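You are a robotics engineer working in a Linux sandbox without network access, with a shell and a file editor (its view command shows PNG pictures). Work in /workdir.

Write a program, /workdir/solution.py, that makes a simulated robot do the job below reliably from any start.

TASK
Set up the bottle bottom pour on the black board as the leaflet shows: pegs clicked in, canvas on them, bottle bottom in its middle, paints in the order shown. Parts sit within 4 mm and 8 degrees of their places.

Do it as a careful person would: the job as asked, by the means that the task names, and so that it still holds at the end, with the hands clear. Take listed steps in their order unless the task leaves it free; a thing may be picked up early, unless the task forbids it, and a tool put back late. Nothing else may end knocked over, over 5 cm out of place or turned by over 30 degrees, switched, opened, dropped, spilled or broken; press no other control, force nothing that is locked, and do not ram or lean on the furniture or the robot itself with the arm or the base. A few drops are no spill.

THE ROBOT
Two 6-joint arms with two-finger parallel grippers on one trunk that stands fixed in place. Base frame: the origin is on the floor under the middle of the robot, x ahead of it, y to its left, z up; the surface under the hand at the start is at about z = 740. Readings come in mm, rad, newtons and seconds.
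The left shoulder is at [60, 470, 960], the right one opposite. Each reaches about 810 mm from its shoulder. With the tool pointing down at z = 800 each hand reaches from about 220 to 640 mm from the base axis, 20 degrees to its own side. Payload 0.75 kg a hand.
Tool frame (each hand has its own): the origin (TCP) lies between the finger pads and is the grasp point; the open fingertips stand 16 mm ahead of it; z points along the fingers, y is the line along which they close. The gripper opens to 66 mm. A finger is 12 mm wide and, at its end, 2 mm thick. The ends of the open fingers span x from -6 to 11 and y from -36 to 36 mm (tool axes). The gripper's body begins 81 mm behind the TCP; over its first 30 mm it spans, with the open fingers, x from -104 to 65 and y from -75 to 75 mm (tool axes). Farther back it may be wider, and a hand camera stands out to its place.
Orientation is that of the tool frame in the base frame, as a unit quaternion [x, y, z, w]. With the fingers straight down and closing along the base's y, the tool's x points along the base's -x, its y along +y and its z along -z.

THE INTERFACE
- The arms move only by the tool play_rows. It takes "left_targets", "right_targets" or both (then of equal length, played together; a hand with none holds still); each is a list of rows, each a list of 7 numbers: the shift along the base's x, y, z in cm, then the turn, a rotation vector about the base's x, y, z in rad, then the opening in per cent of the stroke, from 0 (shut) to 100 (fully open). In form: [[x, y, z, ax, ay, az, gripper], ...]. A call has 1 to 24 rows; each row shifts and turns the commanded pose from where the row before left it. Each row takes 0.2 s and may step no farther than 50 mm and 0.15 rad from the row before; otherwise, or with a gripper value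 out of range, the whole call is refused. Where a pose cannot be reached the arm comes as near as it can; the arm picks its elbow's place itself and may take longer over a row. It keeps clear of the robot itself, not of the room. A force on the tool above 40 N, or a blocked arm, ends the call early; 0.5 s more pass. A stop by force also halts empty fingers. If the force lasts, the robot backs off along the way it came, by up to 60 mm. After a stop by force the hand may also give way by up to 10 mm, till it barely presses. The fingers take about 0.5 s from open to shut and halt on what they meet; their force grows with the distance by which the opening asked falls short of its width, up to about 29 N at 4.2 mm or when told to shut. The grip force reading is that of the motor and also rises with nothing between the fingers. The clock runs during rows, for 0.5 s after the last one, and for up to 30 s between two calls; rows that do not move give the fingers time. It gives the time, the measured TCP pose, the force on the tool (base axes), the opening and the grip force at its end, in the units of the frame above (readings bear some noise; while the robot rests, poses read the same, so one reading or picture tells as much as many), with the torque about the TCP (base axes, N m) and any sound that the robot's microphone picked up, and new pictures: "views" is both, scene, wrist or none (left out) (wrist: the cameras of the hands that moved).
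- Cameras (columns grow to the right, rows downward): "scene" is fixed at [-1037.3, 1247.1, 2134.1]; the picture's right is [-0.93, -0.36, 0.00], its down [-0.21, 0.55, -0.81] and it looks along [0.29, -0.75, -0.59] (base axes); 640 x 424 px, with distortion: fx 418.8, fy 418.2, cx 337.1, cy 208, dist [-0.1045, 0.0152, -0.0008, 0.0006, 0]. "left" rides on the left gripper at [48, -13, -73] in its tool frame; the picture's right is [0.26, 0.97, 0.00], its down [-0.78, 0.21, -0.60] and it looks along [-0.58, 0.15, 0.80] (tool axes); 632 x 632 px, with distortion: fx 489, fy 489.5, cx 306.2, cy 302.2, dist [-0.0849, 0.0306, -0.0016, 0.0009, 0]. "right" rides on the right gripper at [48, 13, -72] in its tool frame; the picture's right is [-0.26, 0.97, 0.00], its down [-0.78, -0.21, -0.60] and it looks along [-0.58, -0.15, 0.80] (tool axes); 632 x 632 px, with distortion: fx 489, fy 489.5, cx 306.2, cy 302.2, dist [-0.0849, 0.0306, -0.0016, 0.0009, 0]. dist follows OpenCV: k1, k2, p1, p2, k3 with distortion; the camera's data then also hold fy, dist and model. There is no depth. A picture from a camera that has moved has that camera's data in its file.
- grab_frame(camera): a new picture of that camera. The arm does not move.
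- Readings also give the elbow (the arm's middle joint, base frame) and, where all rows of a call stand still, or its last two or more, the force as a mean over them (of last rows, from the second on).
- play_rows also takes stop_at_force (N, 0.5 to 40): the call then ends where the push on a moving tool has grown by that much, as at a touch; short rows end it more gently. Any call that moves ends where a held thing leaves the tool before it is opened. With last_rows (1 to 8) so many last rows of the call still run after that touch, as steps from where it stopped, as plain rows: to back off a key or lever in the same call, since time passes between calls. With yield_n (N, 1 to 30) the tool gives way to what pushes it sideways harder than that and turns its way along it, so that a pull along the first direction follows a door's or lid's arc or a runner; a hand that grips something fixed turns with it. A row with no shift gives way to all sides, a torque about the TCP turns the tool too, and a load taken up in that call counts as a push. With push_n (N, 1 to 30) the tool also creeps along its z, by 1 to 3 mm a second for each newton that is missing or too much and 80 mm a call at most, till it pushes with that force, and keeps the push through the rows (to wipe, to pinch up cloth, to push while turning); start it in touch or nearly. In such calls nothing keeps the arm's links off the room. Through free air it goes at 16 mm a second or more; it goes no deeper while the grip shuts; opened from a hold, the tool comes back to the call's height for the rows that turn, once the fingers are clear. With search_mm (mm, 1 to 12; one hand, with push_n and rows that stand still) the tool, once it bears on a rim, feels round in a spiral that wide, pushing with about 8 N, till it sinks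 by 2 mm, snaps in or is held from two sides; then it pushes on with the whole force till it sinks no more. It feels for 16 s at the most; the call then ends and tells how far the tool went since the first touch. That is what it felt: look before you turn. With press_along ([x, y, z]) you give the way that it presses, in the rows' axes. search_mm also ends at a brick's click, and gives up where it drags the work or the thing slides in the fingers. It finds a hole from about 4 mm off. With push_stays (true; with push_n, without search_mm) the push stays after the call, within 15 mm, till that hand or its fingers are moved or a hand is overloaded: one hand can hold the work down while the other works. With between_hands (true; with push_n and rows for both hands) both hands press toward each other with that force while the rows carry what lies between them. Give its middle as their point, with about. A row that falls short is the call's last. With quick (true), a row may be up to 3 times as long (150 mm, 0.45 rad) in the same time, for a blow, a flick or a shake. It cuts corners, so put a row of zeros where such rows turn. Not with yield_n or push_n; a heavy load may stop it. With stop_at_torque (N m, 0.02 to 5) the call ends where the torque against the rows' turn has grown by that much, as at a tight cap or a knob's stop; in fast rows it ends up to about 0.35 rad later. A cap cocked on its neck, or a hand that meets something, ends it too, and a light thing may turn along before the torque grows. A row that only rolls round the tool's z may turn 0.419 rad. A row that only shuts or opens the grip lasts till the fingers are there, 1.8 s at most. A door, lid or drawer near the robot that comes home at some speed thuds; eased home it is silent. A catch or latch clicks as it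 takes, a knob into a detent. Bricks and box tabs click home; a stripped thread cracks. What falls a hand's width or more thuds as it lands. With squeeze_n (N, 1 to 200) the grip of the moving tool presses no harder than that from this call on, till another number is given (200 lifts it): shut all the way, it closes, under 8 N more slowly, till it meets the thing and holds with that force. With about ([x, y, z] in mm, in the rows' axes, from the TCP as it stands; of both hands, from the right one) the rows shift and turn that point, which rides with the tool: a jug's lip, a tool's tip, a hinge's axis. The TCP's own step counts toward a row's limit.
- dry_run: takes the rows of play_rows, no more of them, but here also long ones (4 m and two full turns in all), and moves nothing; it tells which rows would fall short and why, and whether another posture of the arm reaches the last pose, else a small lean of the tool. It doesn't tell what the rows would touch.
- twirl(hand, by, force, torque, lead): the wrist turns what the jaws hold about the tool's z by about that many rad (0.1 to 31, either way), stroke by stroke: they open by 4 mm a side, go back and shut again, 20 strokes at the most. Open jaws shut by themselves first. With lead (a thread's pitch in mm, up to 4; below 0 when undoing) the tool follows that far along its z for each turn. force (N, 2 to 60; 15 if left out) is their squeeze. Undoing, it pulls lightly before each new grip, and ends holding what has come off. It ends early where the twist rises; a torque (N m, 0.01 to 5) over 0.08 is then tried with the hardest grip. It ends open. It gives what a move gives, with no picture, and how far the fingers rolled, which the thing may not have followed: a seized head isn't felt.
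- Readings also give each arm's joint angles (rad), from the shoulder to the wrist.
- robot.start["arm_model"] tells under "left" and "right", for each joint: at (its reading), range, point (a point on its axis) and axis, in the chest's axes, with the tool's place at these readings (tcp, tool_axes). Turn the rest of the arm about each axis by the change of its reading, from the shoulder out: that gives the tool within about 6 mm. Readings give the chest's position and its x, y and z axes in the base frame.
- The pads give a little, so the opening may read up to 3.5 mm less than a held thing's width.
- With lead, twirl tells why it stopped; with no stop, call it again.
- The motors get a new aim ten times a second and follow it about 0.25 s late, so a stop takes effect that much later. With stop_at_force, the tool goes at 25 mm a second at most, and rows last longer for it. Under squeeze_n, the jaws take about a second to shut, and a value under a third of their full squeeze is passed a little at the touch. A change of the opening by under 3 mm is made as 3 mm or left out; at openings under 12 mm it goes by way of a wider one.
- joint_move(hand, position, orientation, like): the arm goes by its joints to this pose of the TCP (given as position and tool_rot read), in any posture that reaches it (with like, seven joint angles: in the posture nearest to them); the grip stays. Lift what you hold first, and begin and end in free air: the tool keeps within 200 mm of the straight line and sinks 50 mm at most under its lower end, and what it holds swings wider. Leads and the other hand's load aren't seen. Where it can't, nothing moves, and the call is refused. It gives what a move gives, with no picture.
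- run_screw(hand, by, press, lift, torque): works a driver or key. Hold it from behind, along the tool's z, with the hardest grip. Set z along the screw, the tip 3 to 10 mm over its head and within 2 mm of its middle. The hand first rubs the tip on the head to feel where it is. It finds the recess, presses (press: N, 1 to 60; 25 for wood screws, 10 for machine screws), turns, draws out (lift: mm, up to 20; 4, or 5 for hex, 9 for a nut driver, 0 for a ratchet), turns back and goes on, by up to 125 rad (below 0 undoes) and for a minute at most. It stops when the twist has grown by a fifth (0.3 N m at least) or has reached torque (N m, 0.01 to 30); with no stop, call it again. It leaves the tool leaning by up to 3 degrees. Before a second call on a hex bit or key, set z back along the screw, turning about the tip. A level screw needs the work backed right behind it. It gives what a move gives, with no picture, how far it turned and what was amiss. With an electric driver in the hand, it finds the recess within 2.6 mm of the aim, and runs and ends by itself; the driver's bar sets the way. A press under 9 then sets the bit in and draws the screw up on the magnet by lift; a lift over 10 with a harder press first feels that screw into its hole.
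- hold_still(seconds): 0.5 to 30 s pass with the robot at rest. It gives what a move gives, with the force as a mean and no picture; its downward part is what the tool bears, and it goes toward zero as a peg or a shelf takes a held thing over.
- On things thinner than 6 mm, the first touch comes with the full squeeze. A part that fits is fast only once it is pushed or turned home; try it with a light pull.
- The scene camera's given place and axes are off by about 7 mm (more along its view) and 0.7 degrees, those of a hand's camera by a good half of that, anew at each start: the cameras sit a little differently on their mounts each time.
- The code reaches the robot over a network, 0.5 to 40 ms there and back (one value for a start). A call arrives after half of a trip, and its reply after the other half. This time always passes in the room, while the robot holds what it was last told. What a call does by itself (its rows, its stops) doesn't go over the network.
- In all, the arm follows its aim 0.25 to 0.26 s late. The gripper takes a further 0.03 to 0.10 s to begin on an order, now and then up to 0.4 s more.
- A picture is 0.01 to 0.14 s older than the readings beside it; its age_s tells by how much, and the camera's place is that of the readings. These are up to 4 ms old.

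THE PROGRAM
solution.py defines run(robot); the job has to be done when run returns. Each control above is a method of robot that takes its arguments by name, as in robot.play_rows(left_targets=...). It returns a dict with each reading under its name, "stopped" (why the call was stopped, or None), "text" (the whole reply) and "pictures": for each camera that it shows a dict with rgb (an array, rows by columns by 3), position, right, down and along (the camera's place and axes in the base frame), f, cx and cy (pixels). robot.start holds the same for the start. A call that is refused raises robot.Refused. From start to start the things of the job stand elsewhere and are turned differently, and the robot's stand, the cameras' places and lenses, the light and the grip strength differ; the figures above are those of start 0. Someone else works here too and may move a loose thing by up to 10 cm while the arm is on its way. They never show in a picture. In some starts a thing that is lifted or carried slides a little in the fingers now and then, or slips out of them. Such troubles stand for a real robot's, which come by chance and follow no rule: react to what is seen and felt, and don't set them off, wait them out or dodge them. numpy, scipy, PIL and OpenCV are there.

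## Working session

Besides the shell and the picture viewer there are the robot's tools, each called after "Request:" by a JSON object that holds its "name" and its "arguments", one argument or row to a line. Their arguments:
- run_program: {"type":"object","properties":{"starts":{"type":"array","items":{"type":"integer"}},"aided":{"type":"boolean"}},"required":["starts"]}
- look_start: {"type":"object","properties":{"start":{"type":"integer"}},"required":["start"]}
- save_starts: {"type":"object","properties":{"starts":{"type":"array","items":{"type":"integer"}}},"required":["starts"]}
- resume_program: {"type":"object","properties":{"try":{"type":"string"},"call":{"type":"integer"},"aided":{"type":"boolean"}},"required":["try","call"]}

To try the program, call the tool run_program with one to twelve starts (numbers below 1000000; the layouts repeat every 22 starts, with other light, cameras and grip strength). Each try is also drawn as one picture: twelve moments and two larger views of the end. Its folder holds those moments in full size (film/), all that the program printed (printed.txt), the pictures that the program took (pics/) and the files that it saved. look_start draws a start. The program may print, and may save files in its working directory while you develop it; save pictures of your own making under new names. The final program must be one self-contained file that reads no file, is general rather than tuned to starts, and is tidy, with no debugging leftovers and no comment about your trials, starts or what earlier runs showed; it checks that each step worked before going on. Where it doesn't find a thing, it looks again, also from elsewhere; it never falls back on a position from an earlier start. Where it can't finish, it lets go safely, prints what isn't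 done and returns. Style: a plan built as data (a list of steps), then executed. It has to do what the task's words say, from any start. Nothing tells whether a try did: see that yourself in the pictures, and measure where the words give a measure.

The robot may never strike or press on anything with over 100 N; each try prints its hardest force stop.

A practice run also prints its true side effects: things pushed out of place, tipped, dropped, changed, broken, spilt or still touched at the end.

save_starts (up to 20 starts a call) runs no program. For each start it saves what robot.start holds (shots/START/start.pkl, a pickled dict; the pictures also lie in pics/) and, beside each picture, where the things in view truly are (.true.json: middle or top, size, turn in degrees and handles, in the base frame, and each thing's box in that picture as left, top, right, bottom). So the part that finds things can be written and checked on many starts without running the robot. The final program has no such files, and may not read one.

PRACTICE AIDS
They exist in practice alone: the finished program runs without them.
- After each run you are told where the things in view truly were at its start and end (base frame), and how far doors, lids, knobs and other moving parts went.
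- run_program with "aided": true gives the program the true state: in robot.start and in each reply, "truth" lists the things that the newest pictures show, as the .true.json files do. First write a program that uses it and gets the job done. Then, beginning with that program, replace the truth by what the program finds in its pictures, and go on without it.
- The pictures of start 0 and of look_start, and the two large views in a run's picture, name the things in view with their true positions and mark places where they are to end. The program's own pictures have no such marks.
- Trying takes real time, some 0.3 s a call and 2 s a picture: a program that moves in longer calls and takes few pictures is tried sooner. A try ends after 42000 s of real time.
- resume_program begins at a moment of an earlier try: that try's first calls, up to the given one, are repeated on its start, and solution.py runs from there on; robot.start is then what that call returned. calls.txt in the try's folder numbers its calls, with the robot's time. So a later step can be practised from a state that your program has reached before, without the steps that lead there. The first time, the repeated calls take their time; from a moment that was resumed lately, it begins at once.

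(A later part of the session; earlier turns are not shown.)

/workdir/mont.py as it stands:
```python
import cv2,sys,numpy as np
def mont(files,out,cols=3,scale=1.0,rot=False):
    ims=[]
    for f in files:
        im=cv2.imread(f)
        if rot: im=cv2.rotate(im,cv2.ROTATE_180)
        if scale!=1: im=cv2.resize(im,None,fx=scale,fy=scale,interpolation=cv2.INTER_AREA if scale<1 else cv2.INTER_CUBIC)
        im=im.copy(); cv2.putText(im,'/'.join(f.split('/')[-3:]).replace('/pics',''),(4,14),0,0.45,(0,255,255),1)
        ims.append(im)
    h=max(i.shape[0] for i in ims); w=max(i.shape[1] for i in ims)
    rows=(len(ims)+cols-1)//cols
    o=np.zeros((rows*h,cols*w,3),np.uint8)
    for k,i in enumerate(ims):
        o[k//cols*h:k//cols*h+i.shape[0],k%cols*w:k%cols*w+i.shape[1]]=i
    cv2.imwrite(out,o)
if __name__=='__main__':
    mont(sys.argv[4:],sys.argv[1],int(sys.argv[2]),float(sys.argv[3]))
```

View /workdir/v/a.png

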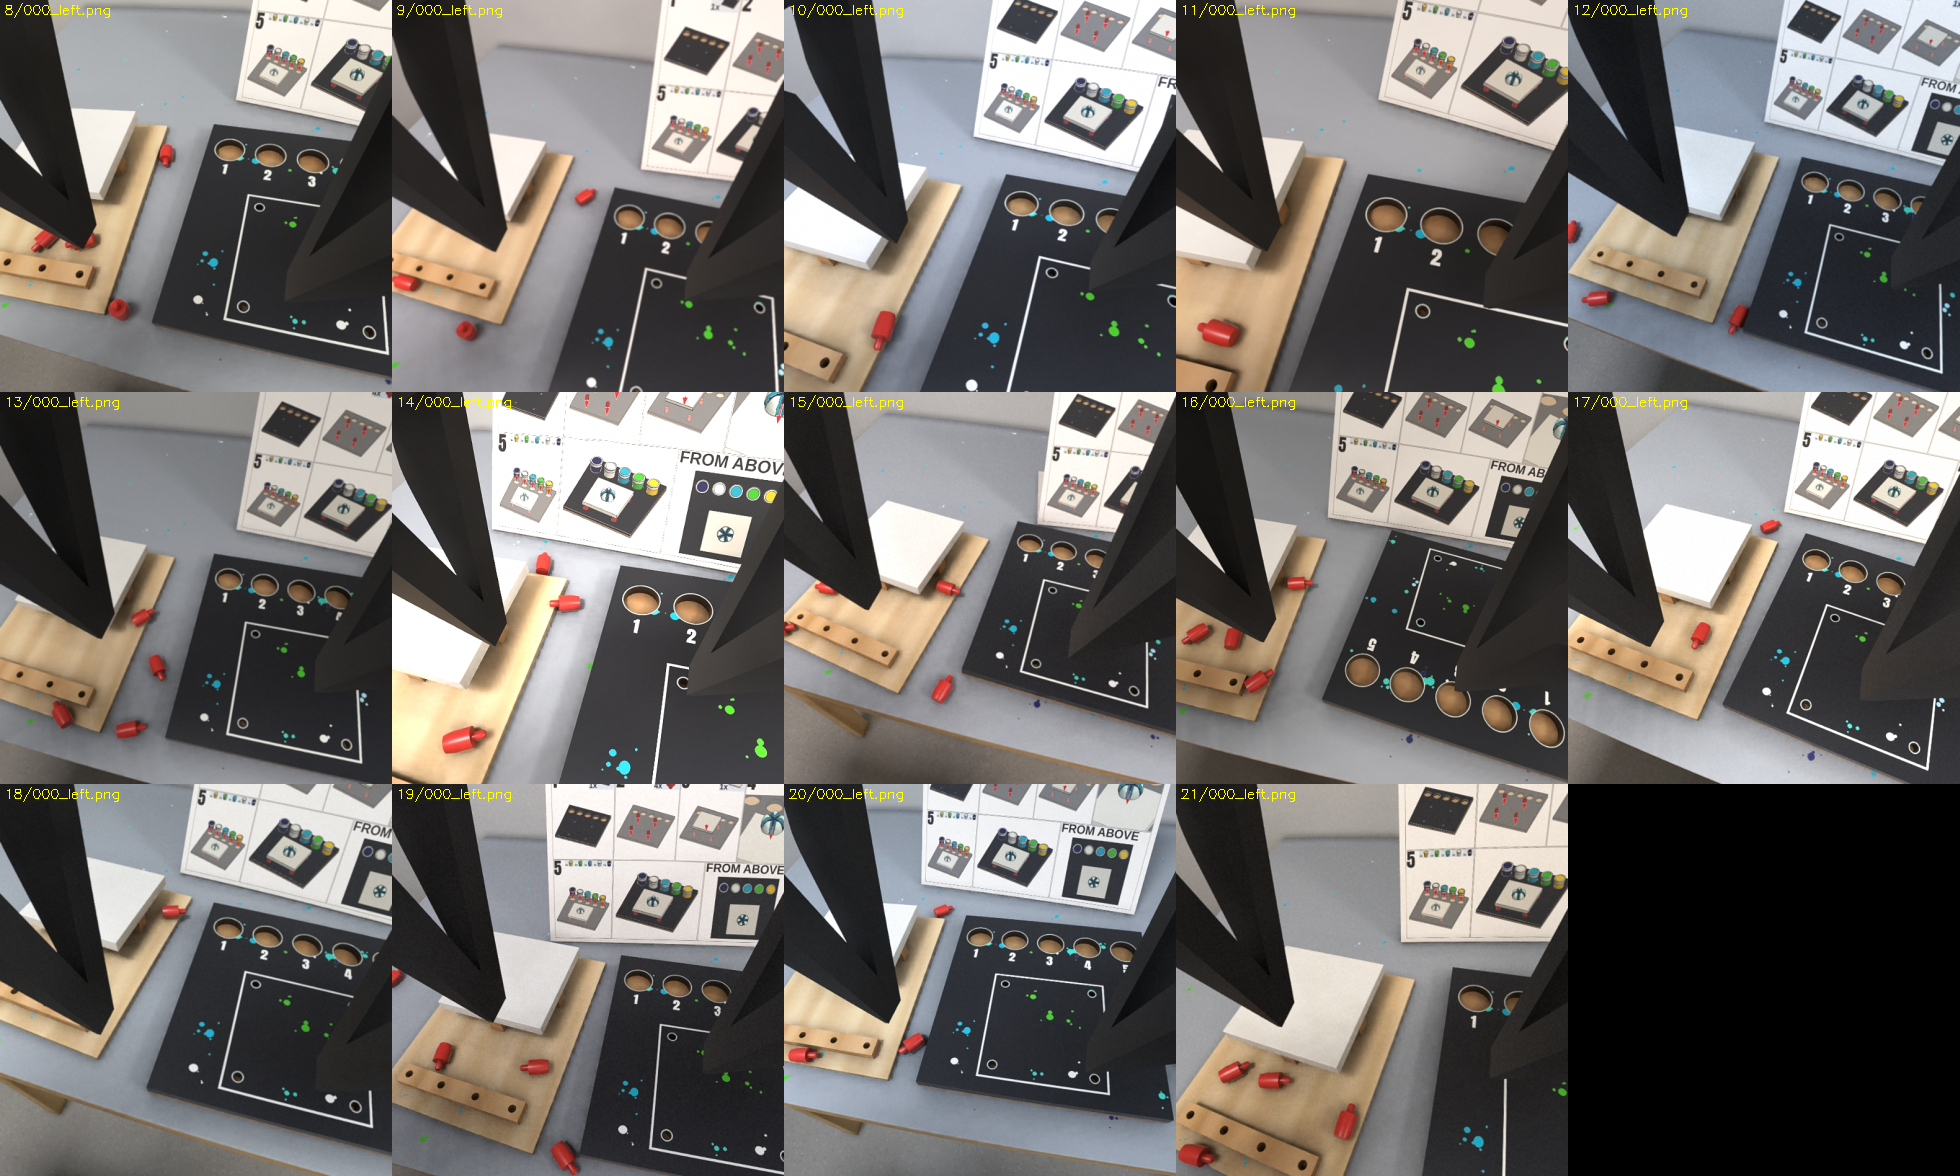

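View /workdir/v/b.png

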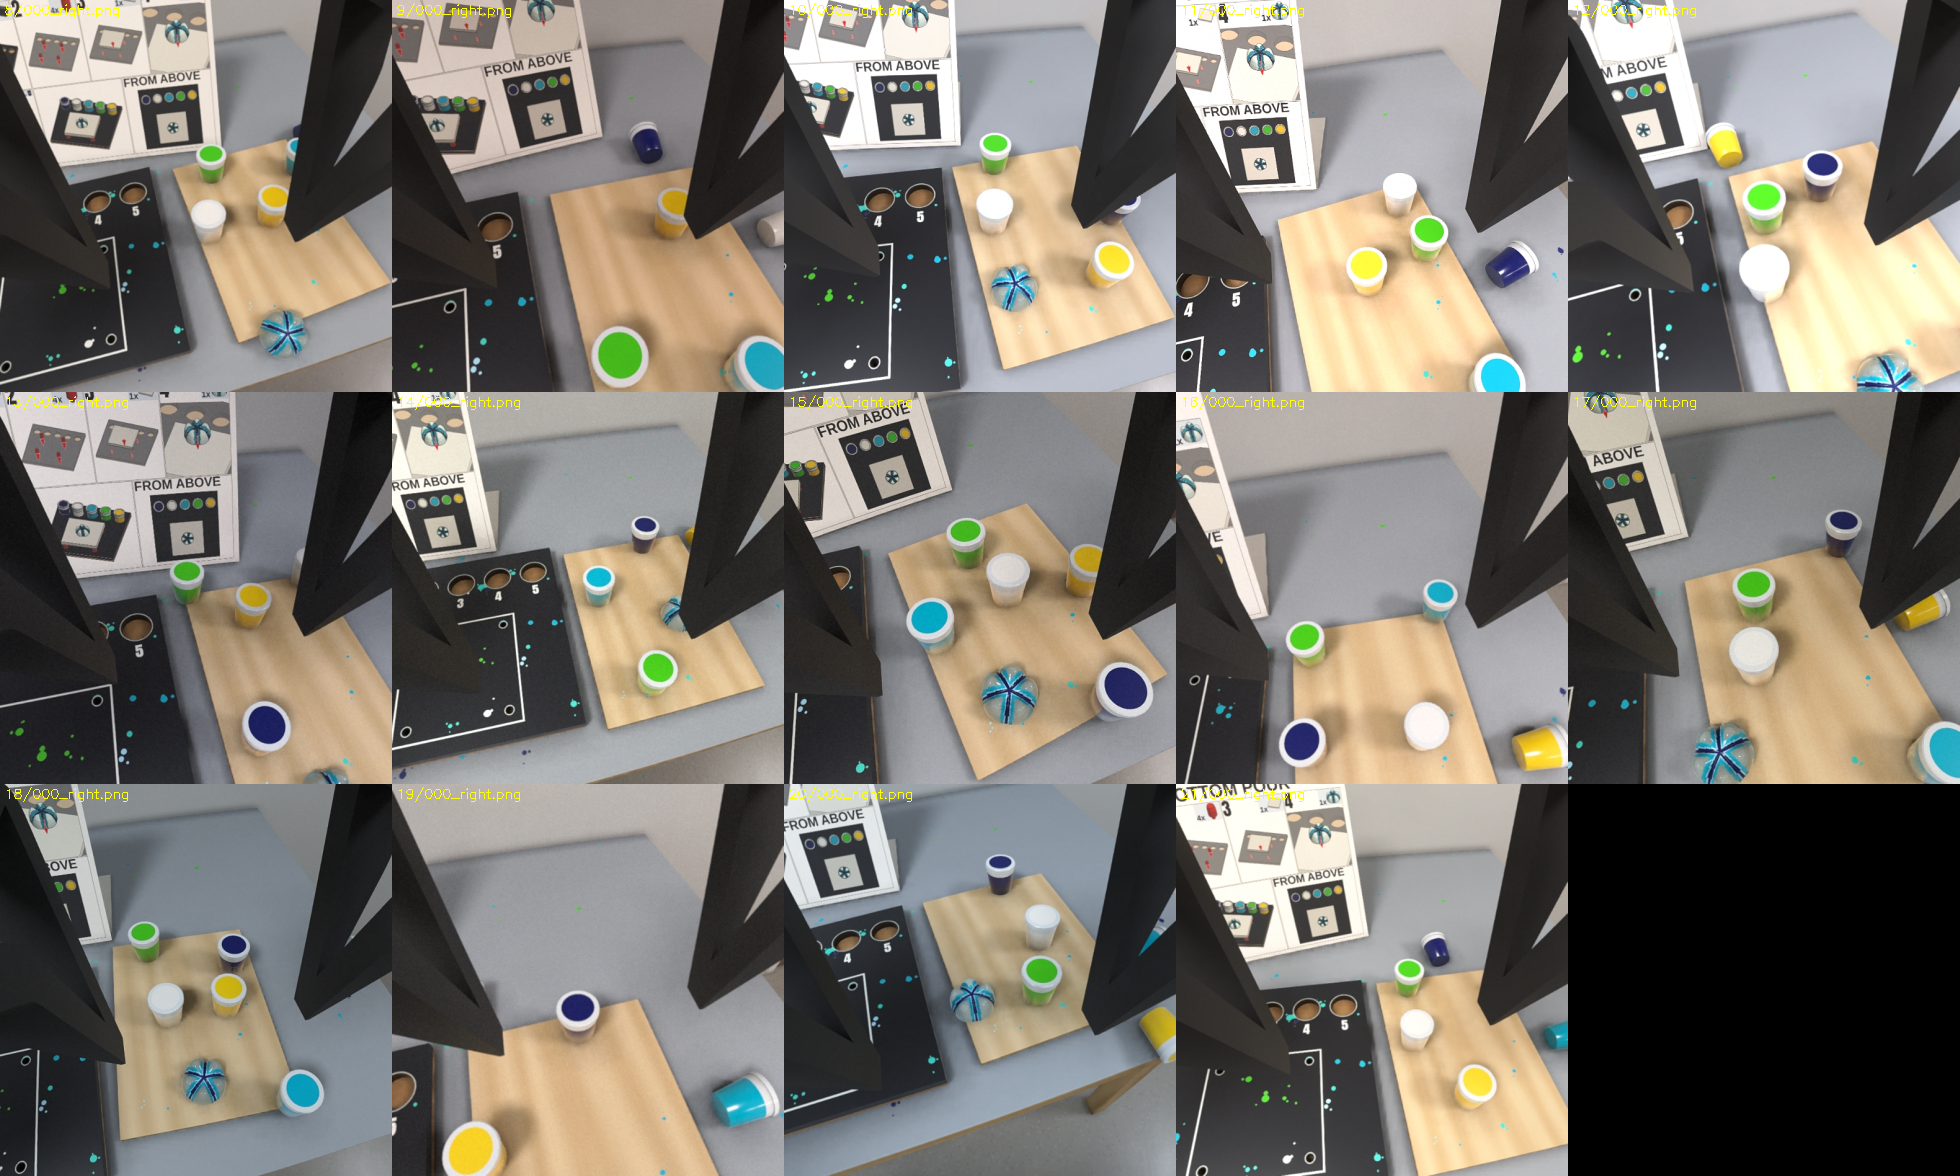

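```bash
cd /workdir; mkdir -p src; cat > src/x_core.py <<'E'
import math, pickle, time
import numpy as np, cv2
from scipy.spatial.transform import Rotation as Rot
np.set_printoptions(precision=2, suppress=True, linewidth=160)
def rx(a): c,s=math.cos(a),math.sin(a); return np.array([[1,0,0],[0,c,-s],[0,s,c]])
def ry(a): c,s=math.cos(a),math.sin(a); return np.array([[c,0,s],[0,1,0],[-s,0,c]])
def rz(a): c,s=math.cos(a),math.sin(a); return np.array([[c,-s,0],[s,c,0],[0,0,1]])
DOWN=np.diag([-1.,1,-1]); D=math.radians
SH={'left':np.array([60,470,960.]),'right':np.array([60,-470,960.])}
def tool(az,tilt,roll=0): return rz(D(az))@ry(-D(tilt))@DOWN@rz(D(roll))
def rv(R): return Rot.from_matrix(R).as_rotvec()
class X:
    def __init__(s,robot):
        s.r=robot; s.last=robot.start; s.log=[]; s.cmd={}; s.grip={}
        for h in SH:
            s.cmd[h]=s.read(h); s.grip[h]=100. if s.last[h+'_finger_gap']>60 else 0.
    def read(s,h): return np.array(s.last[h+'_position'],float),Rot.from_quat(s.last[h+'_tool_rot']).as_matrix()
    def take(s,rep,tag=''):
        s.last=dict(s.last,**rep); s.log.append((tag,rep,{h:(c[0].copy(),c[1].copy()) for h,c in s.cmd.items()})); return rep
    def move(s,h,p=None,R=None,g=None,step=30,rstep=0.12,views='none',tag='',wait=1,**kw):
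        p0,R0=s.cmd[h]; p=p0 if p is None else np.array(p,float); R=R0 if R is None else R
        if g is not None: s.grip[h]=g
        w=rv(R@R0.T); n=max(1,math.ceil(np.linalg.norm(p-p0)/step),math.ceil(np.linalg.norm(w)/rstep))
        rows=[list((p-p0)/n/10)+list(w/n)+[s.grip[h]]]*n+[[0]*6+[s.grip[h]]]*wait
        s.cmd[h]=(p,R)
        while rows:
            part,rows=rows[:24],rows[24:]
            k=dict(kw)
            if not rows and views!='none': k['views']=views
            rep=s.take(s.r.play_rows(**{h+'_targets':[[float(v) for v in r] for r in part]},**k),tag if not rows else '')
            if rep['stopped']: print('STOP',rep['stopped']); break
        return rep
    def show(s,h,t=''):
        p,R=s.read(h); print(t,h,'t=%.1f'%s.last['time'],'cmd',s.cmd[h][0],'err',p-s.cmd[h][0],np.degrees(rv(R@s.cmd[h][1].T)),'F',s.last[h+'_force'],'gap',s.last[h+'_finger_gap'],'q',s.last[h+'_joint angles'])
    def save(s):
        pickle.dump((s.r.start,s.log),open('log.pkl','wb'))
E
cat > src/e1.py <<'E'
def run(robot):
    import os; print(os.getcwd(), os.listdir('.'))
    x=X(robot)
    print([m for m in dir(robot) if not m.startswith('_')])
    r=x.move('left',wait=2); print(r['text']); print(list(r.keys())); x.show('left','zero')
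    r=x.move('left',wait=2); x.show('left','zero')
    x.move('left',[350,150,1080],tool(-40,0),views='wrist',tag='a'); x.show('left')
    x.move('left',wait=3); x.show('left','wait')
    x.move('left',[330,60,1080],tool(-45,-10),views='wrist',tag='a'); x.show('left')
    for d in ([1,0,0],[1,0,0],[1,0,0],[1,0,0],[-1,0,0],[-1,0,0],[-1,0,0],[-1,0,0],[0,0,1],[0,0,1],[0,0,1],[0,0,1],[0,0,-2],[0,0,-2],[0,0,-2],[0,2,0],[0,2,0],[0,2,0],[0,-2,0],[0,-2,0],[0,-2,0]):
        x.move('left',x.cmd['left'][0]+d); x.show('left',str(d))
    x.move('left',[420,0,1050],tool(0,-25),views='wrist',tag='a'); x.show('left')
    x.move('left',[420,0,1050],tool(0,30),views='wrist',tag='leaf'); x.show('left')
    x.move('left',[400,250,1000],tool(-30,-20),views='both',tag='left'); x.show('left')
    x.move('right',[400,-60,1050],tool(20,-20),views='wrist',tag='a'); x.show('right')
    x.move('right',[400,-150,1000],tool(90,55),views='wrist',tag='look'); x.show('right')
    x.move('left',[400,200,960],tool(0,0),views='wrist',tag='left'); x.show('left')
    x.take(robot.grab_frame(camera='right'),'look')
    x.move('left',[400,200,960],tool(0,0,90),views='none',tag='left'); x.show('left')
    x.take(robot.grab_frame(camera='right'),'look')
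    x.move('left',g=0,wait=4,views='none',tag='left'); x.show('left')
    r=x.take(robot.grab_frame(camera='right'),'look'); print(r['text'],list(r.keys()))
    print(r.get('truth'))
    x.save()
E
cat src/x_core.py src/e1.py > solution.py
```

```text
(no output)
```

Request:
{"name": "run_program", "arguments": {
  "starts": [0],
  "aided": true
}}

```text
start 0: the program ran to its end; ended at 47 s after 37 calls; force stops 0; side effects: none; picture: runs/004_start0/film.png
truly, at the start (base frame, mm): black pouring board middle [436.0, -47.0, 750.0], turned -91.0 degrees; small blank canvas middle [495.0, 250.0, 787.0], turned -91.0 degrees; small bottle bottom middle [338.0, -253.0, 762.0], turned -73.0 degrees; navy paint pot middle [395.0, -517.0, 760.0], turned 4.0 degrees; white paint pot middle [486.0, -294.0, 775.0], turned -133.0 degrees; turquoise paint pot middle [583.0, -441.0, 775.0], turned 34.0 degrees; green paint pot middle [348.0, -350.0, 775.0], turned -91.0 degrees; yellow paint pot middle [499.0, -393.0, 775.0], turned 24.0 degrees; red peg middle [384.0, 318.0, 758.0], turned -78.0 degrees; red peg middle [522.0, 125.0, 749.0], turned -108.0 degrees; paint pot board middle [448.0, -350.0, 744.0], turned -90.0 degrees; canvas board middle [445.0, 252.0, 759.0], turned -91.0 degrees; pouring leaflet middle [786.0, -30.0, 873.0], turned -93.0 degrees
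truly, at the end (base frame, mm): black pouring board middle [436.0, -47.0, 750.0], turned -91.0 degrees; small blank canvas middle [495.0, 250.0, 787.0], turned -91.0 degrees; small bottle bottom middle [338.0, -253.0, 762.0], turned -73.0 degrees; navy paint pot middle [395.0, -517.0, 760.0], turned 4.0 degrees; white paint pot middle [486.0, -294.0, 775.0], turned -133.0 degrees; turquoise paint pot middle [583.0, -441.0, 775.0], turned 34.0 degrees; green paint pot middle [348.0, -350.0, 775.0], turned -91.0 degrees; yellow paint pot middle [499.0, -393.0, 775.0], turned 24.0 degrees; red peg middle [307.0, 348.0, 758.0], turned -31.0 degrees; red peg middle [384.0, 318.0, 758.0], turned -78.0 degrees; red peg middle [522.0, 125.0, 749.0], turned -108.0 degrees; canvas board middle [445.0, 252.0, 759.0], turned -91.0 degrees; paint pot board middle [448.0, -350.0, 744.0], turned -90.0 degrees
1.9, 4.4] gap 66.1 q [0.269, 0.099, 0.0, 1.997, 1.182, 1.108, -1.869]
 left t=41.1 cmd [400. 200. 960.] err [-84.5  76.9  32.8] [ 10.82 -14.58 -41.62] F [5.8, -4.6, 3.4] gap 66.1 q [0.817, -0.199, 0.0, 2.049, -0.298, 1.161, 0.187]
 left t=44.7 cmd [400. 200. 960.] err [-86.8  76.5  35.4] [-15.55 -10.06 -41.09] F [-7.6, 2.2, -3.7] gap 66.1 q [0.506, -0.246, 0.0, 2.087, 0.265, 1.101, -1.887]
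 left t=46.7 cmd [400. 200. 960.] err [-86.4  76.4  35.5] [-15.72  -9.9  -41.08] F [-7.4, 2.5, -3.4] gap 0.0 q [0.504, -0.243, 0.0, 2.084, 0.267, 1.105, -1.888]
taken ['stopped', 'text', 'taken', 'truth', 'pictures']
[{'name': 'black pouring board', 'centre': [436.0, -47.0, 750.0], 'size': [300.0, 300.0, 21.0], 'yaw': -91.0, 'tilt': 0, 'foot_top_z': [740.0, 761.0]}, {'name': 'small blank canvas', 'centre': [495.0, 250.0, 787.0], 'size': [150.0, 150.0, 17.0], 'yaw': -91.0, 'tilt': 0, 'foot_top_z': [779.0, 796.0]}, {'name': 'small bottle bottom', 'centre': [338.0, -253.0, 762.0], 'size': [56.0, 57.0, 25.0], 'yaw': -73.0, 'tilt': 0, 'foot_top_z': [749.0, 774.0]}, {'name': 'navy paint pot', 'centre': [395.0, -517.0, 760.0], 'size': [47.0, 47.0, 52.0], 'yaw': 4.0, 'tilt': 83, 'foot_top_z': [729.0, 792.0]}, {'name': 'white paint pot', 'centre': [486.0, -294.0, 775.0], 'size': [47.0, 47.0, 52.0], 'yaw': -133.0, 'tilt': 0, 'foot_top_z': [749.0, 801.0]}, {'name': 'turquoise paint pot', 'centre': [583.0, -441.0, 775.0], 'size': [47.0, 47.0, 52.0], 'yaw': 34.0, 'tilt': 0, 'foot_top_z': [749.0, 801.0]}, {'name': 'green paint pot', 'centre': [348.0, -350.0, 775.0], 'size': [47.0, 47.0, 52.0], 'yaw': -91.0, 'tilt': 0, 'foot_top_z': [749.0, 801.0]}, {'name': 'yellow paint pot', 'centre': [499.0, -393.0, 775.0], 'size': [47.0, 47.0, 52.0], 'yaw': 24.0, 'tilt': 0, 'foot_top_z': [749.0, 801.0]}, {'name': 'red peg', 'centre': [307.0, 348.0, 758.0], 'size': [19.0, 19.0, 35.0], 'yaw': -31.0, 'tilt': 90, 'foot_top_z': [749.0, 768.0]}, {'name': 'red peg', 'centre': [384.0, 318.0, 758.0], 'size': [19.0, 19.0, 35.0], 'yaw': -78.0, 'tilt': 90, 'foot_top_z': [749.0, 768.0]}, {'name': 'red peg', 'centre': [522.0, 125.0, 749.0], 'size': [19.0, 19.0, 35.0], 'yaw': -108.0, 'tilt': 90, 'foot_top_z': [738.0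, 761.0]}, {'name': 'canvas board', 'centre': [445.0, 252.0, 759.0], 'size': [220.0, 300.0, 39.0], 'yaw': -91.0, 'tilt': 0, 'foot_top_z': [740.0, 779.0]}, {'name': 'paint pot board', 'centre': [448.0, -350.0, 744.0], 'size': [220.0, 300.0, 9.0], 'yaw': -90.0, 'tilt': 0, 'foot_top_z': [740.0, 749.0]}]
```

```bash
cd /workdir; ls -R runs/004_start0 | head -70; cut -c1-260 runs/004_start0/printed.txt | head -70; cat runs/004_start0/calls.txt | cut -c1-200 | tail -18
```

```text
runs/004_start0:
calls.txt
film
film.png
log.pkl
pics
printed.txt
solution.py

runs/004_start0/film:
00_0s.png
01_6s.png
02_11s.png
03_11s.png
04_17s.png
05_22s.png
06_28s.png
07_33s.png
08_39s.png
09_39s.png
10_45s.png
11_47s.png

runs/004_start0/pics:
000_left.json
000_left.png
000_right.json
000_right.png
000_scene.json
000_scene.png
003_left.json
003_left.png
006_left.json
006_left.png
031_left.json
031_left.png
033_left.json
033_left.png
034_left.json
034_left.png
034_scene.json
034_scene.png
035_right.json
035_right.png
036_right.json
036_right.png
038_left.json
038_left.png
039_right.json
039_right.png
042_right.json
042_right.png
044_right.json
044_right.png
/workdir/runs/004_start0 ['.link', 'solution.py', 'printed.txt', 'pics']
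['Refused', 'start']
time: 1.2
left_position: [354.3, -6.5, 955.0]
left_tool_rot: [0.001, 1.0, 0.006, -0.003]
left_force: [3.4, -3.6, 2.0]
left_mean force: [2.9, -4.25, 1.93]
left_wrist_torque: [0.06, 0.11, -0.05]
left_finger_gap: 66.1
left_grip_force: 0.1
left_joint angles: [1.018, 0.862, 0.0, 0.559, 0.0, 1.735, 1.016]
left_elbow: [200.1, 243.0, 1110.1]
right_position: [359.1, -381.2, 1015.3]
right_tool_rot: [-0.001, 1.0, -0.002, -0.004]
right_force: [0.7, 0.7, 0.3]
right_mean force: [0.7, 0.67, 0.44]
right_wrist_torque: [-0.07, 0.07, -0.03]
right_finger_gap: 66.1
right_grip_force: 0.0
right_joint angles: [0.29, -0.136, 0.0, 1.876, -0.002, 1.412, 0.288]
right_elbow: [77.0, -465.1, 1265.1]
left joints allow a turn about the tool's z of: [4.014, -1.92]
chest position: [0.2, -0.1, 959.9]
chest axes: [[1.0, 0.0, 0.0], [0.0, 1.0, 0.0], [0.0, 0.0, 1.0]]
['stopped', 'text', 'time', 'left_position', 'left_tool_rot', 'left_force', 'left_mean force', 'left_wrist_torque', 'left_finger_gap', 'left_grip_force', 'left_joint angles', 'left_elbow', 'right_position', 'right_tool_rot', 'right_force', 'right_mean force', 
zero left t=1.2 cmd [354.2  -6.7 955.1] err [ 0.1  0.2 -0.1] [0. 0. 0.] F [3.4, -3.6, 2.0] gap 66.1 q [1.018, 0.862, 0.0, 0.559, 0.0, 1.735, 1.016]
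zero left t=2.3 cmd [354.2  -6.7 955.1] err [ 0.1  0.2 -0.1] [ 0.11 -0.   -0.  ] F [2.1, -4.3, 1.9] gap 66.1 q [1.018, 0.862, 0.0, 0.56, 0.0, 1.735, 1.016]
 left t=4.5 cmd [ 350.  150. 1080.] err [ 2.8 -6.  -4.9] [0.12 1.66 0.23] F [10.7, -13.5, 3.8] gap 66.1 q [0.829, 0.3, 0.0, 1.119, 0.021, 1.744, 0.138]
wait left t=5.8 cmd [ 350.  150. 1080.] err [ 2.6 -5.7 -4.8] [0.01 1.7  0.38] F [10.4, -11.5, 4.4] gap 66.1 q [0.829, 0.298, 0.0, 1.119, 0.021, 1.744, 0.138]
 left t=7.1 cmd [ 330.   60. 1080.] err [ 4.7 15.3  7.7] [-2.06 -0.62  1.17] F [-9.3, 15.3, -9.7] gap 66.1 q [0.944, 0.714, 0.0, 0.38, 0.052, 2.183, 0.204]
[1, 0, 0] left t=8.1 cmd [ 331.   60. 1080.] err [ 4.  14.7  7.5] [-2.06 -0.62  1.17] F [-9.8, 13.8, -7.5] gap 66.1 q [0.944, 0.721, 0.0, 0.367, 0.052, 2.189, 0.204]
[1, 0, 0] left t=9.0 cmd [ 332.   60. 1080.] err [ 3.  14.7  7.4] [-2.06 -0.62  1.17] F [-0.6, 0.5, 3.1] gap 66.1 q [0.944, 0.721, 0.0, 0.368, 0.052, 2.189, 0.204]
[1, 0, 0] left t=10.0 cmd [ 333.   60. 1080.] err [ 2.1 14.7  7.2] [-2.06 -0.62  1.17] F [-0.8, 0.5, 1.7] gap 66.1 q [0.944, 0.721, 0.0, 0.368, 0.052, 2.189, 0.204]
[1, 0, 0] left t=11.0 cmd [ 334.   60. 1080.] err [ 1.5 14.3  8. ] [-2.06 -0.62  1.17] F [-7.6, 9.3, -4.6] gap 66.1 q [0.944, 0.738, 0.0, 0.332, 0.052, 2.208, 0.206]
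[-1, 0, 0] left t=12.0 cmd [ 333.   60. 1080.] err [ 2.5 14.4  7.5] [-1.92 -0.56  1.16] F [2.6, -3.2, 4.1] gap 66.1 q [0.944, 0.738, 0.0, 0.335, 0.052, 2.206, 0.206]
[-1, 0, 0] left t=12.9 cmd [ 332.   60. 1080.] err [ 3.5 14.4  7.3] [-1.92 -0.56  1.16] F [2.0, -2.9, 3.8] gap 66.1 q [0.944, 0.738, 0.0, 0.337, 0.052, 2.206, 0.206]
[-1, 0, 0] left t=13.9 cmd [ 331.   60. 1080.] err [ 4.5 14.7  6.8] [-1.92 -0.56  1.16] F [2.7, -4.3, 4.7] gap 66.1 q [0.944, 0.737, 0.0, 0.339, 0.052, 2.206, 0.206]
[-1, 0, 0] left t=14.9 cmd [ 330.   60. 1080.] err [ 5.9 14.1 -1. ] [-1.03  0.08  1.1 ] F [7.5, -10.0, 6.3] gap 66.1 q [0.944, 0.735, 0.0, 0.375, 0.052, 2.19, 0.204]
[0, 0, 1] left t=15.8 cmd [ 330.   60. 1081.] err [ 5.9 13.9 -1.7] [-1.03  0.08  1.1 ] F [-4.7, 7.4, -5.8] gap 66.1 q [0.944, 0.735, 0.0, 0.372, 0.052, 2.19, 0.204]
[0, 0, 1] left t=16.8 cmd [ 330.   60. 1082.] err [ 5.7 14.1  0.4] [-1.38 -0.16  1.15] F [-6.2, 8.4, -7.0] gap 66.1 q [0.944, 0.737, 0.0, 0.358, 0.052, 2.197, 0.206]
[0, 0, 1] left t=17.7 cmd [ 330.   60. 1083.] err [ 5.1 14.6  2.4] [-1.57 -0.33  1.16] F [-0.6, 2.4, -0.1] gap 66.1 q [0.944, 0.737, 0.0, 0.346, 0.054, 2.206, 0.206]
[0, 0, 1] left t=18.6 cmd [ 330.   60. 1084.] err [ 4.9 14.9  1.5] [-1.42 -0.27  1.15] F [-5.2, 8.7, -6.4] gap 66.1 q [0.944, 0.738, 0.0, 0.344, 0.054, 2.208, 0.206]
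[0, 0, -2] left t=19.6 cmd [ 330.   60. 1082.] err [ 5.  15.   2.8] [-1.42 -0.27  1.15] F [5.6, -6.6, 5.6] gap 66.1 q [0.946, 0.737, 0.0, 0.351, 0.054, 2.204, 0.206]
[0, 0, -2] left t=20.5 cmd [ 330.   60. 1080.] err [ 5.3 13.5 -2.3] [-0.89  0.14  1.1 ] F [8.9, -12.0, 7.5] gap 66.1 q [0.946, 0.733, 0.0, 0.384, 0.052, 2.185, 0.206]
[0, 0, -2] left t=21.4 cmd [ 330.   60. 1078.] err [ 5.9 12.7 -4.2] [-0.79  0.35  1.21] F [10.1, -14.3, 6.7] gap 66.1 q [0.946, 0.731, 0.0, 0.401, 0.052, 2.173, 0.206]
[0, 2, 0] left t=22.4 cmd [ 330.   62. 1078.] err [  5.6  11.2 -10.1] [-0.25  0.74  1.2 ] F [10.3, -14.0, 3.0] gap 66.1 q [0.946, 0.716, 0.0, 0.454, 0.052, 2.149, 0.206]
[0, 2, 0] left t=23.3 cmd [ 330.   64. 1078.] err [ 4.4 10.7 -9.7] [-0.25  0.74  1.2 ] F [14.5, -21.6, 9.7] gap 66.1 q [0.946, 0.695, 0.0, 0.492, 0.052, 2.131, 0.202]
[0, 2, 0] left t=24.3 cmd [ 330.   66. 1078.] err [ 4.1 10.3 -9.6] [-0.32  0.9   1.11] F [14.3, -21.9, 9.8] gap 66.1 q [0.944, 0.682, 0.0, 0.515, 0.052, 2.121, 0.199]
[0, -2, 0] left t=25.3 cmd [ 330.   64. 1078.] err [ 4.1 12.3 -9.1] [-0.37  0.79  1.11] F [-1.5, 1.8, -6.0] gap 66.1 q [0.944, 0.682, 0.0, 0.513, 0.052, 2.122, 0.201]
[0, -2, 0] left t=26.2 cmd [ 330.   62. 1078.] err [ 4.5 13.8 -0.9] [-1.29  0.06  1.12] F [-6.9, 10.4, -8.8] gap 66.1 q [0.944, 0.684, 0.0, 0.478, 0.052, 2.133, 0.201]
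[0, -2, 0] left t=27.2 cmd [ 330.   60. 1078.] err [ 4.4 16.   7.7] [-2.06 -0.62  1.17] F [-11.5, 16.8, -10.2] gap 66.1 q [0.944, 0.689, 0.0, 0.435, 0.052, 2.154, 0.202]
 left t=27.9 cmd [ 420.    0. 1050.] err [-84.9  73.2  33.9] [ -7.27 -15.5  -42.02] F [-10.3, 14.0, -8.6] gap 66.1 q [0.944, 0.723, 0.0, 0.379, 0.058, 2.18, 0.23]
 left t=30.3 cmd [ 420.    0. 1050.] err [-83.4  70.9  17.8] [ 31.99 -13.66 -30.68] F [5.6, -15.4, 2.5] gap 66.1 q [1.267, 0.286, 0.0, 1.375, -0.829, 1.395, 0.667]
 left t=32.8 cmd [ 400.  250. 1000.] err [-82.6  72.3  31.3] [-11.2  -10.44 -42.36] F [8.0, -6.8, 1.6] gap 66.1 q [0.571, -0.164, 0.0, 1.854, -0.073, 1.51, -0.688]
 right t=35.4 cmd [ 400.  -60. 1050.] err [ -3.6 -57.3  -5.9] [ 0.82 -4.21 -3.66] F [-10.6, -11.0, -4.2] gap 66.1 q [0.761, 0.796, 0.0, 0.401, 0.143, 2.189, 0.546]
 right t=39.2 cmd [ 400. -150. 1000.] err [ -6.2 -56.5  -1.2] [ 3.9   3.1  -1.22] F [0.8, 1.9, 4.4] gap 66.1 q [0.269, 0.099, 0.0, 1.997, 1.182, 1.108, -1.869]
 left t=41.1 cmd [400. 200. 960.] err [-84.5  76.9  32.8] [ 10.82 -14.58 -41.62] F [5.8, -4.6, 3.4] gap 66.1 q [0.817, -0.199, 0.0, 2.049, -0.298, 1.161, 0.187]
 left t=44.7 cmd [400. 200. 960.] err [-86.8  76.5  35.4] [-15.55 -10.06 -41.09] F [-7.6, 2.2, -3.7] gap 66.1 q [0.506, -0.246, 0.0, 2.087, 0.265, 1.101, -1.887]
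 left t=46.7 cmd [400. 200. 960.] err [-86.4  76.4  35.5] [-15.72  -9.9  -41.08] F [-7.4, 2.5, -3.4] gap 0.0 q [0.504, -0.243, 0.0, 2.084, 0.267, 1.105, -1.888]
taken ['stopped', 'text', 'taken', 'truth', 'pictures']
[{'name': 'black pouring board', 'centre': [436.0, -47.0, 750.0], 'size': [300.0, 300.0, 21.0], 'yaw': -91.0, 'tilt': 0, 'foot_top_z': [740.0, 761.0]}, {'name': 'small blank canvas', 'centre': [495.0, 250.0, 787.0], 'size': [150.0, 150.0, 17.0], 'yaw': -91.0, 
20 21.4 s play_rows
21 22.4 s play_rows
22 23.3 s play_rows
23 24.3 s play_rows
24 25.3 s play_rows
25 26.2 s play_rows
26 27.2 s play_rows
27 27.9 s play_rows
28 30.3 s play_rows
29 32.8 s play_rows
30 35.4 s play_rows
31 39.2 s play_rows
32 41.1 s play_rows
33 41.2 s grab_frame
34 44.7 s play_rows
35 44.8 s grab_frame
36 46.7 s play_rows
37 46.8 s grab_frame
```

View /workdir/runs/004_start0/film.png

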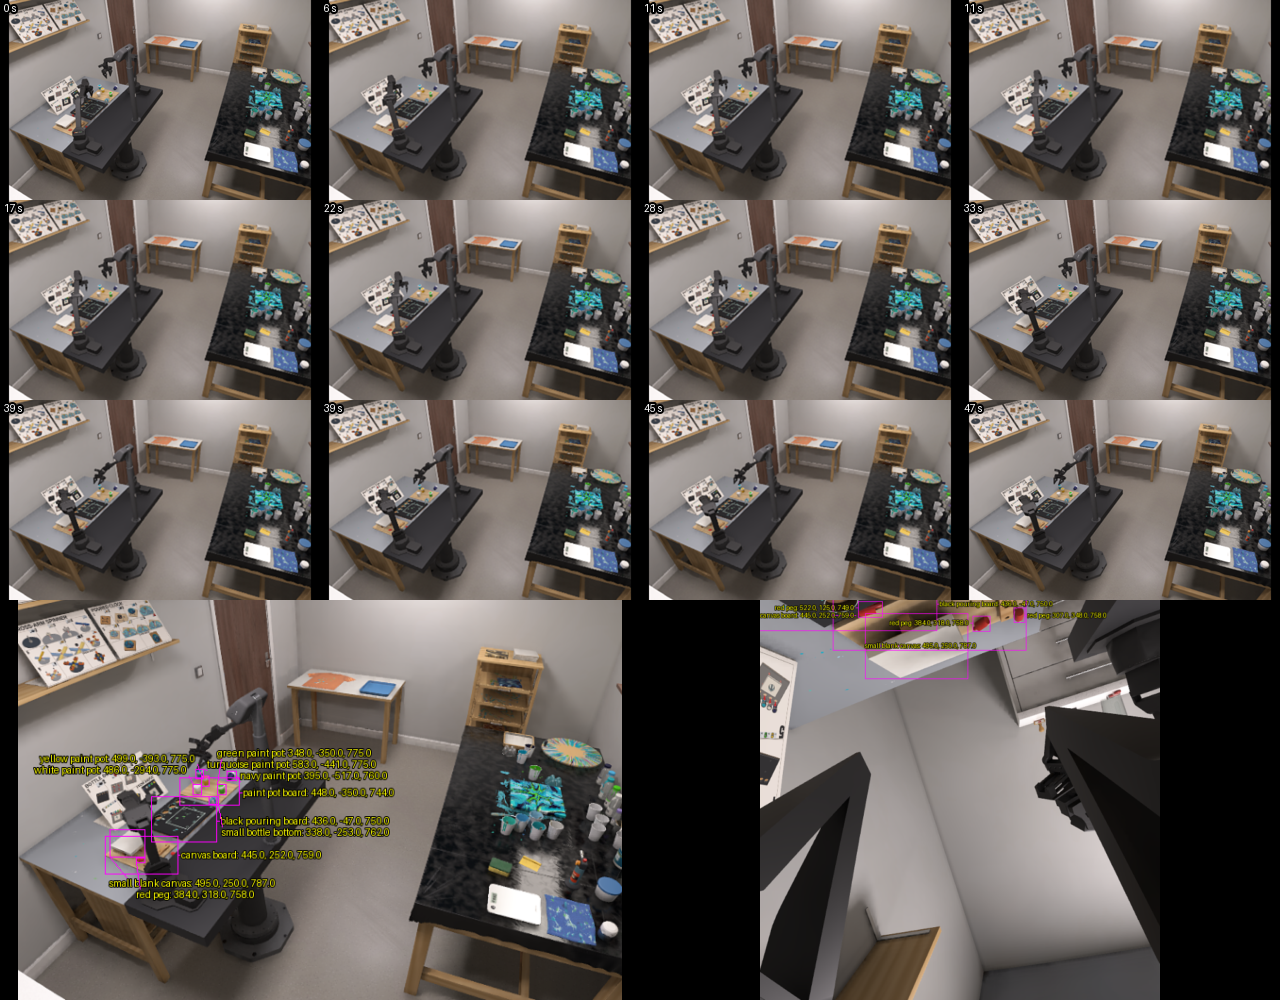

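```bash
cd /workdir; python3 - <<'E'
import pickle
from mont import mont
st,log=pickle.load(open('runs/004_start0/log.pkl','rb'))
for i in (26,29): print([l for l in log[i][1]['text'].split('\n') if not l.startswith(('left_','right_','chest'))][:6], [k for k in log[i][1].keys() if not k.startswith(('left_','right_','chest'))])
P='runs/004_start0/pics/'
mont([P+f for f in ('003_left.png','006_left.png','033_left.png','034_left.png','035_right.png','042_right.png')],'v/a.png',3,1,True)
E
```

```text
['time: 27.9', 'left hand out of reach, approached as far as the arm can: row 1 (row 1: joint 5 at its end (1 is at the shoulder); short by 13.0 mm and 0.087 rad)', "left joints allow a turn about the tool's z of: [3.142, -2.793]"] ['stopped', 'text', 'time', 'left hand out of reach, approached as far as the arm can', "left joints allow a turn about the tool's z of", 'truth', 'pictures']
['time: 35.4', 'right hand out of reach, approached as far as the arm can: row 10 (row 10: joint 5 at its end (1 is at the shoulder); short by 28.0 mm and 0.035 rad)', "right joints allow a turn about the tool's z of: [2.443, -3.491]"] ['stopped', 'text', 'time', 'right hand out of reach, approached as far as the arm can', "right joints allow a turn about the tool's z of", 'truth', 'pictures']
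```

View /workdir/v/a.png

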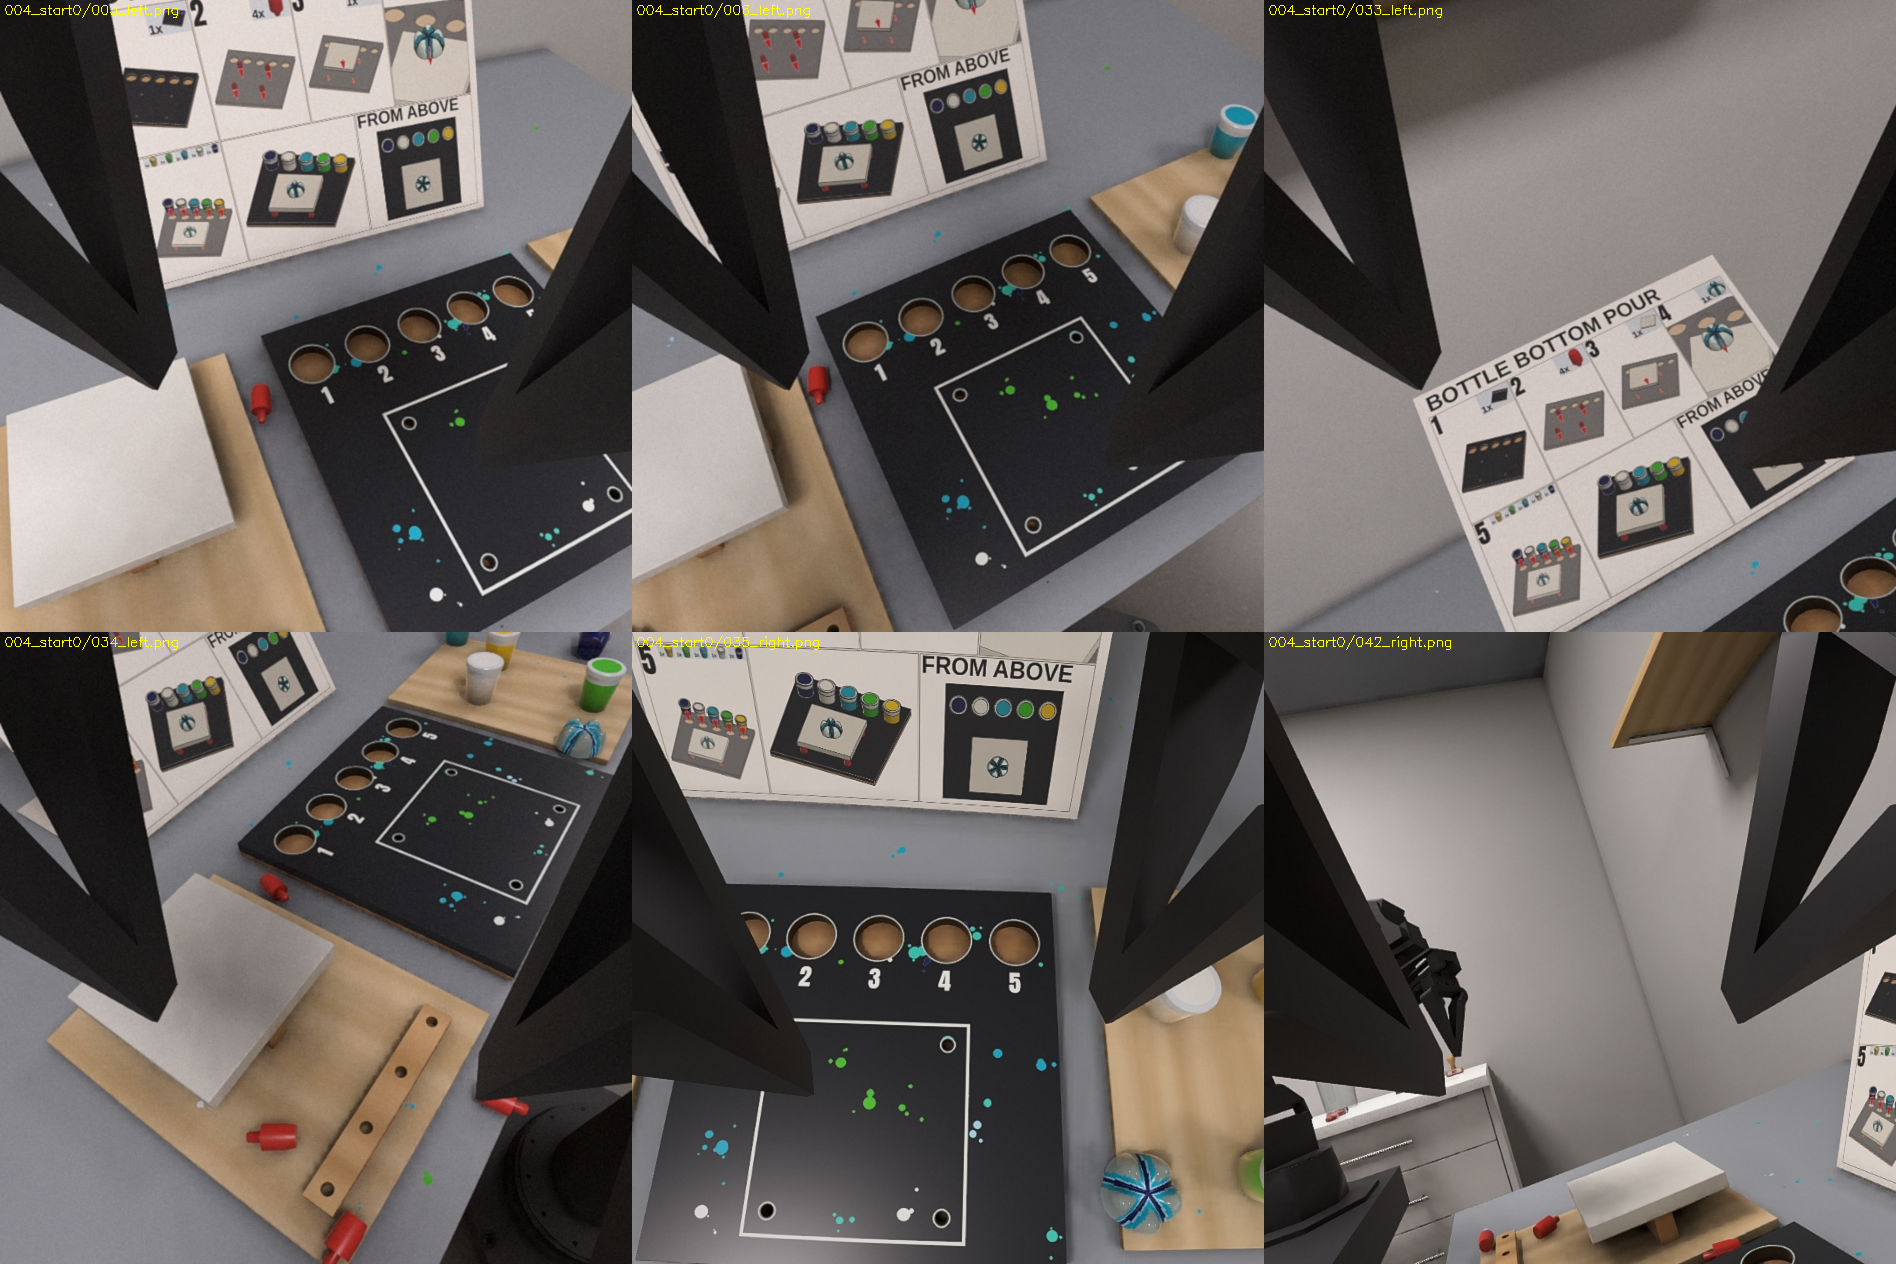

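```bash
cd /workdir; cat >> src/x_core.py <<'E'
LIM=np.array([[-3.054,3.054],[-1.815,1.221],[0.035,3.106],[-3.054,3.054],[-1.832,2.199],[-3.054,3.054]])
SG={'left':np.array([-1,1,1,-1,1,-1.]),'right':np.ones(6)}
LT=199.7
def fk(h,q):
    A=rz(q[0]); el=SH[h]+A@ry(q[1])@[60,0,300.]; F=A@ry(q[1]+q[2]); w=el+300*F[:,2]
    R=F@rz(q[3])@ry(q[4])@rz(q[5]); return w+LT*R[:,2],R
def ik(h,p,R,flip=False):
    w=np.array(p,float)-LT*R[:,2]-SH[h]; a=math.atan2(w[1],w[0]); r=math.hypot(w[0],w[1]); d=np.linalg.norm(w)
    L=math.hypot(60,300); c=(d*d-L*L-9e4)/(600*L)
    if abs(c)>1: return None
    b=math.acos(c); off=math.atan2(60,300)
    s=math.atan2(r,w[2])-math.atan2(300*math.sin(b),L+300*math.cos(b))-off; e=b+off
    M=(rz(a)@ry(s+e)).T@R
    w5=math.acos(np.clip(M[2,2],-1,1)); r4=math.atan2(M[1,2],M[0,2]); t=math.atan2(M[2,1],-M[2,0])
    if flip: w5=-w5; r4=r4-math.copysign(math.pi,r4); t=t-math.copysign(math.pi,t)
    q=np.array([a,s,e,r4,w5,t])
    return q if (q>LIM[:,0]).all() and (q<LIM[:,1]).all() else None
def joints(rep,h): return np.array(rep[h+'_joint angles'])[[0,1,3,4,5,6]]*SG[h]
def jmove(x,h,q,views='none',tag='',g=None,wait=1,rate=0.1):
    q0=ik(h,*x.cmd[h]); n=max(1,math.ceil(np.abs(q-q0).max()/rate))
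    if g is not None: x.grip[h]=g
    while True:
        P=[fk(h,q0+(q-q0)*k/n) for k in range(n+1)]
        rows=[list((b[0]-a[0])/10)+list(rv(b[1]@a[1].T))+[x.grip[h]] for a,b in zip(P,P[1:])]
        if max(np.linalg.norm(r[:3]) for r in rows)<4.5 and max(np.linalg.norm(r[3:6]) for r in rows)<0.14: break
        n+=1
    rows+=[[0]*6+[x.grip[h]]]*wait; x.cmd[h]=P[-1]
    while rows:
        part,rows=rows[:24],rows[24:]; k={}
        if not rows and views!='none': k['views']=views
        rep=x.take(x.r.play_rows(**{h+'_targets':[[float(v) for v in r] for r in part]},**k),tag if not rows else '')
        if rep['stopped'] or 'out of reach' in rep['text']: print('STOP',rep['text'][:300]); break
    return rep
def go(x,h,p,R,**k):
    q=ik(h,p,R)
    if q is None: print('no ik',h,p); return None
    return jmove(x,h,q,**k)
E
cat > src/e2.py <<'E'
def run(robot):
    x=X(robot)
    go(x,'left',[380,250,1000],tool(-30,10))
    go(x,'right',[400,-100,900],tool(45,15))
    q0=ik('right',*x.cmd['right'])
    # friction sweep, one joint at a time
    for j in range(6):
        q=q0.copy(); out=[]
        for d in [0.01]*6+[-0.01]*12+[0.01]*6:
            q[j]+=d; r=jmove(x,'right',q,tag='sweep%d'%j); out.append((q[j]-q0[j],joints(r,'right')[j]-q0[j]))
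        print('joint',j,' '.join('%.0f:%.0f'%(a*1e3,b*1e3) for a,b in out))
    # gripper portraits
    go(x,'right',[380,-200,1020],tool(80,45,0))
    for roll in (0,45,90,135):
        go(x,'left',[400,150,1000],tool(-30,0,roll-60),wait=2)
        x.take(robot.grab_frame(camera='right'),'portrait')
    x.save()
E
cat src/x_core.py src/e2.py > solution.py; python3 - <<'E'
import pickle
exec(open('/workdir/src/x_core.py').read())
st,log=pickle.load(open('/workdir/runs/004_start0/log.pkl','rb'))
for t,r,c in log[::4]:
    if 'time' not in r: continue
    for h in SH:
        p,R=fk(h,joints(r,h)); print(h,p-r[h+'_position'],np.degrees(rv(R@Rot.from_quat(r[h+'_tool_rot']).as_matrix().T)), ik(h,p,R)-joints(r,h))
E
```

```text
left [ 0.03 -0.57 -0.18] [0.01 0.09 0.  ] [ 0.  0. -0. -0.  0.  0.]
right [ 0.38  0.16 -0.14] [-0.05  0.08  0.02] [ 0.  0. -0.  0.  0. -0.]
left [ 0.72 -0.08 -0.26] [-0.   -0.02 -0.02] [-0.  0. -0. -0.  0. -0.]
right [ 0.76  0.27 -0.05] [-0.02  0.09  0.02] [ 0.  0. -0.  0.  0.  0.]Traceback (most recent call last):
  File "<stdin>", line 7, in <module>
TypeError: unsupported operand type(s) for -: 'NoneType' and 'float'
```

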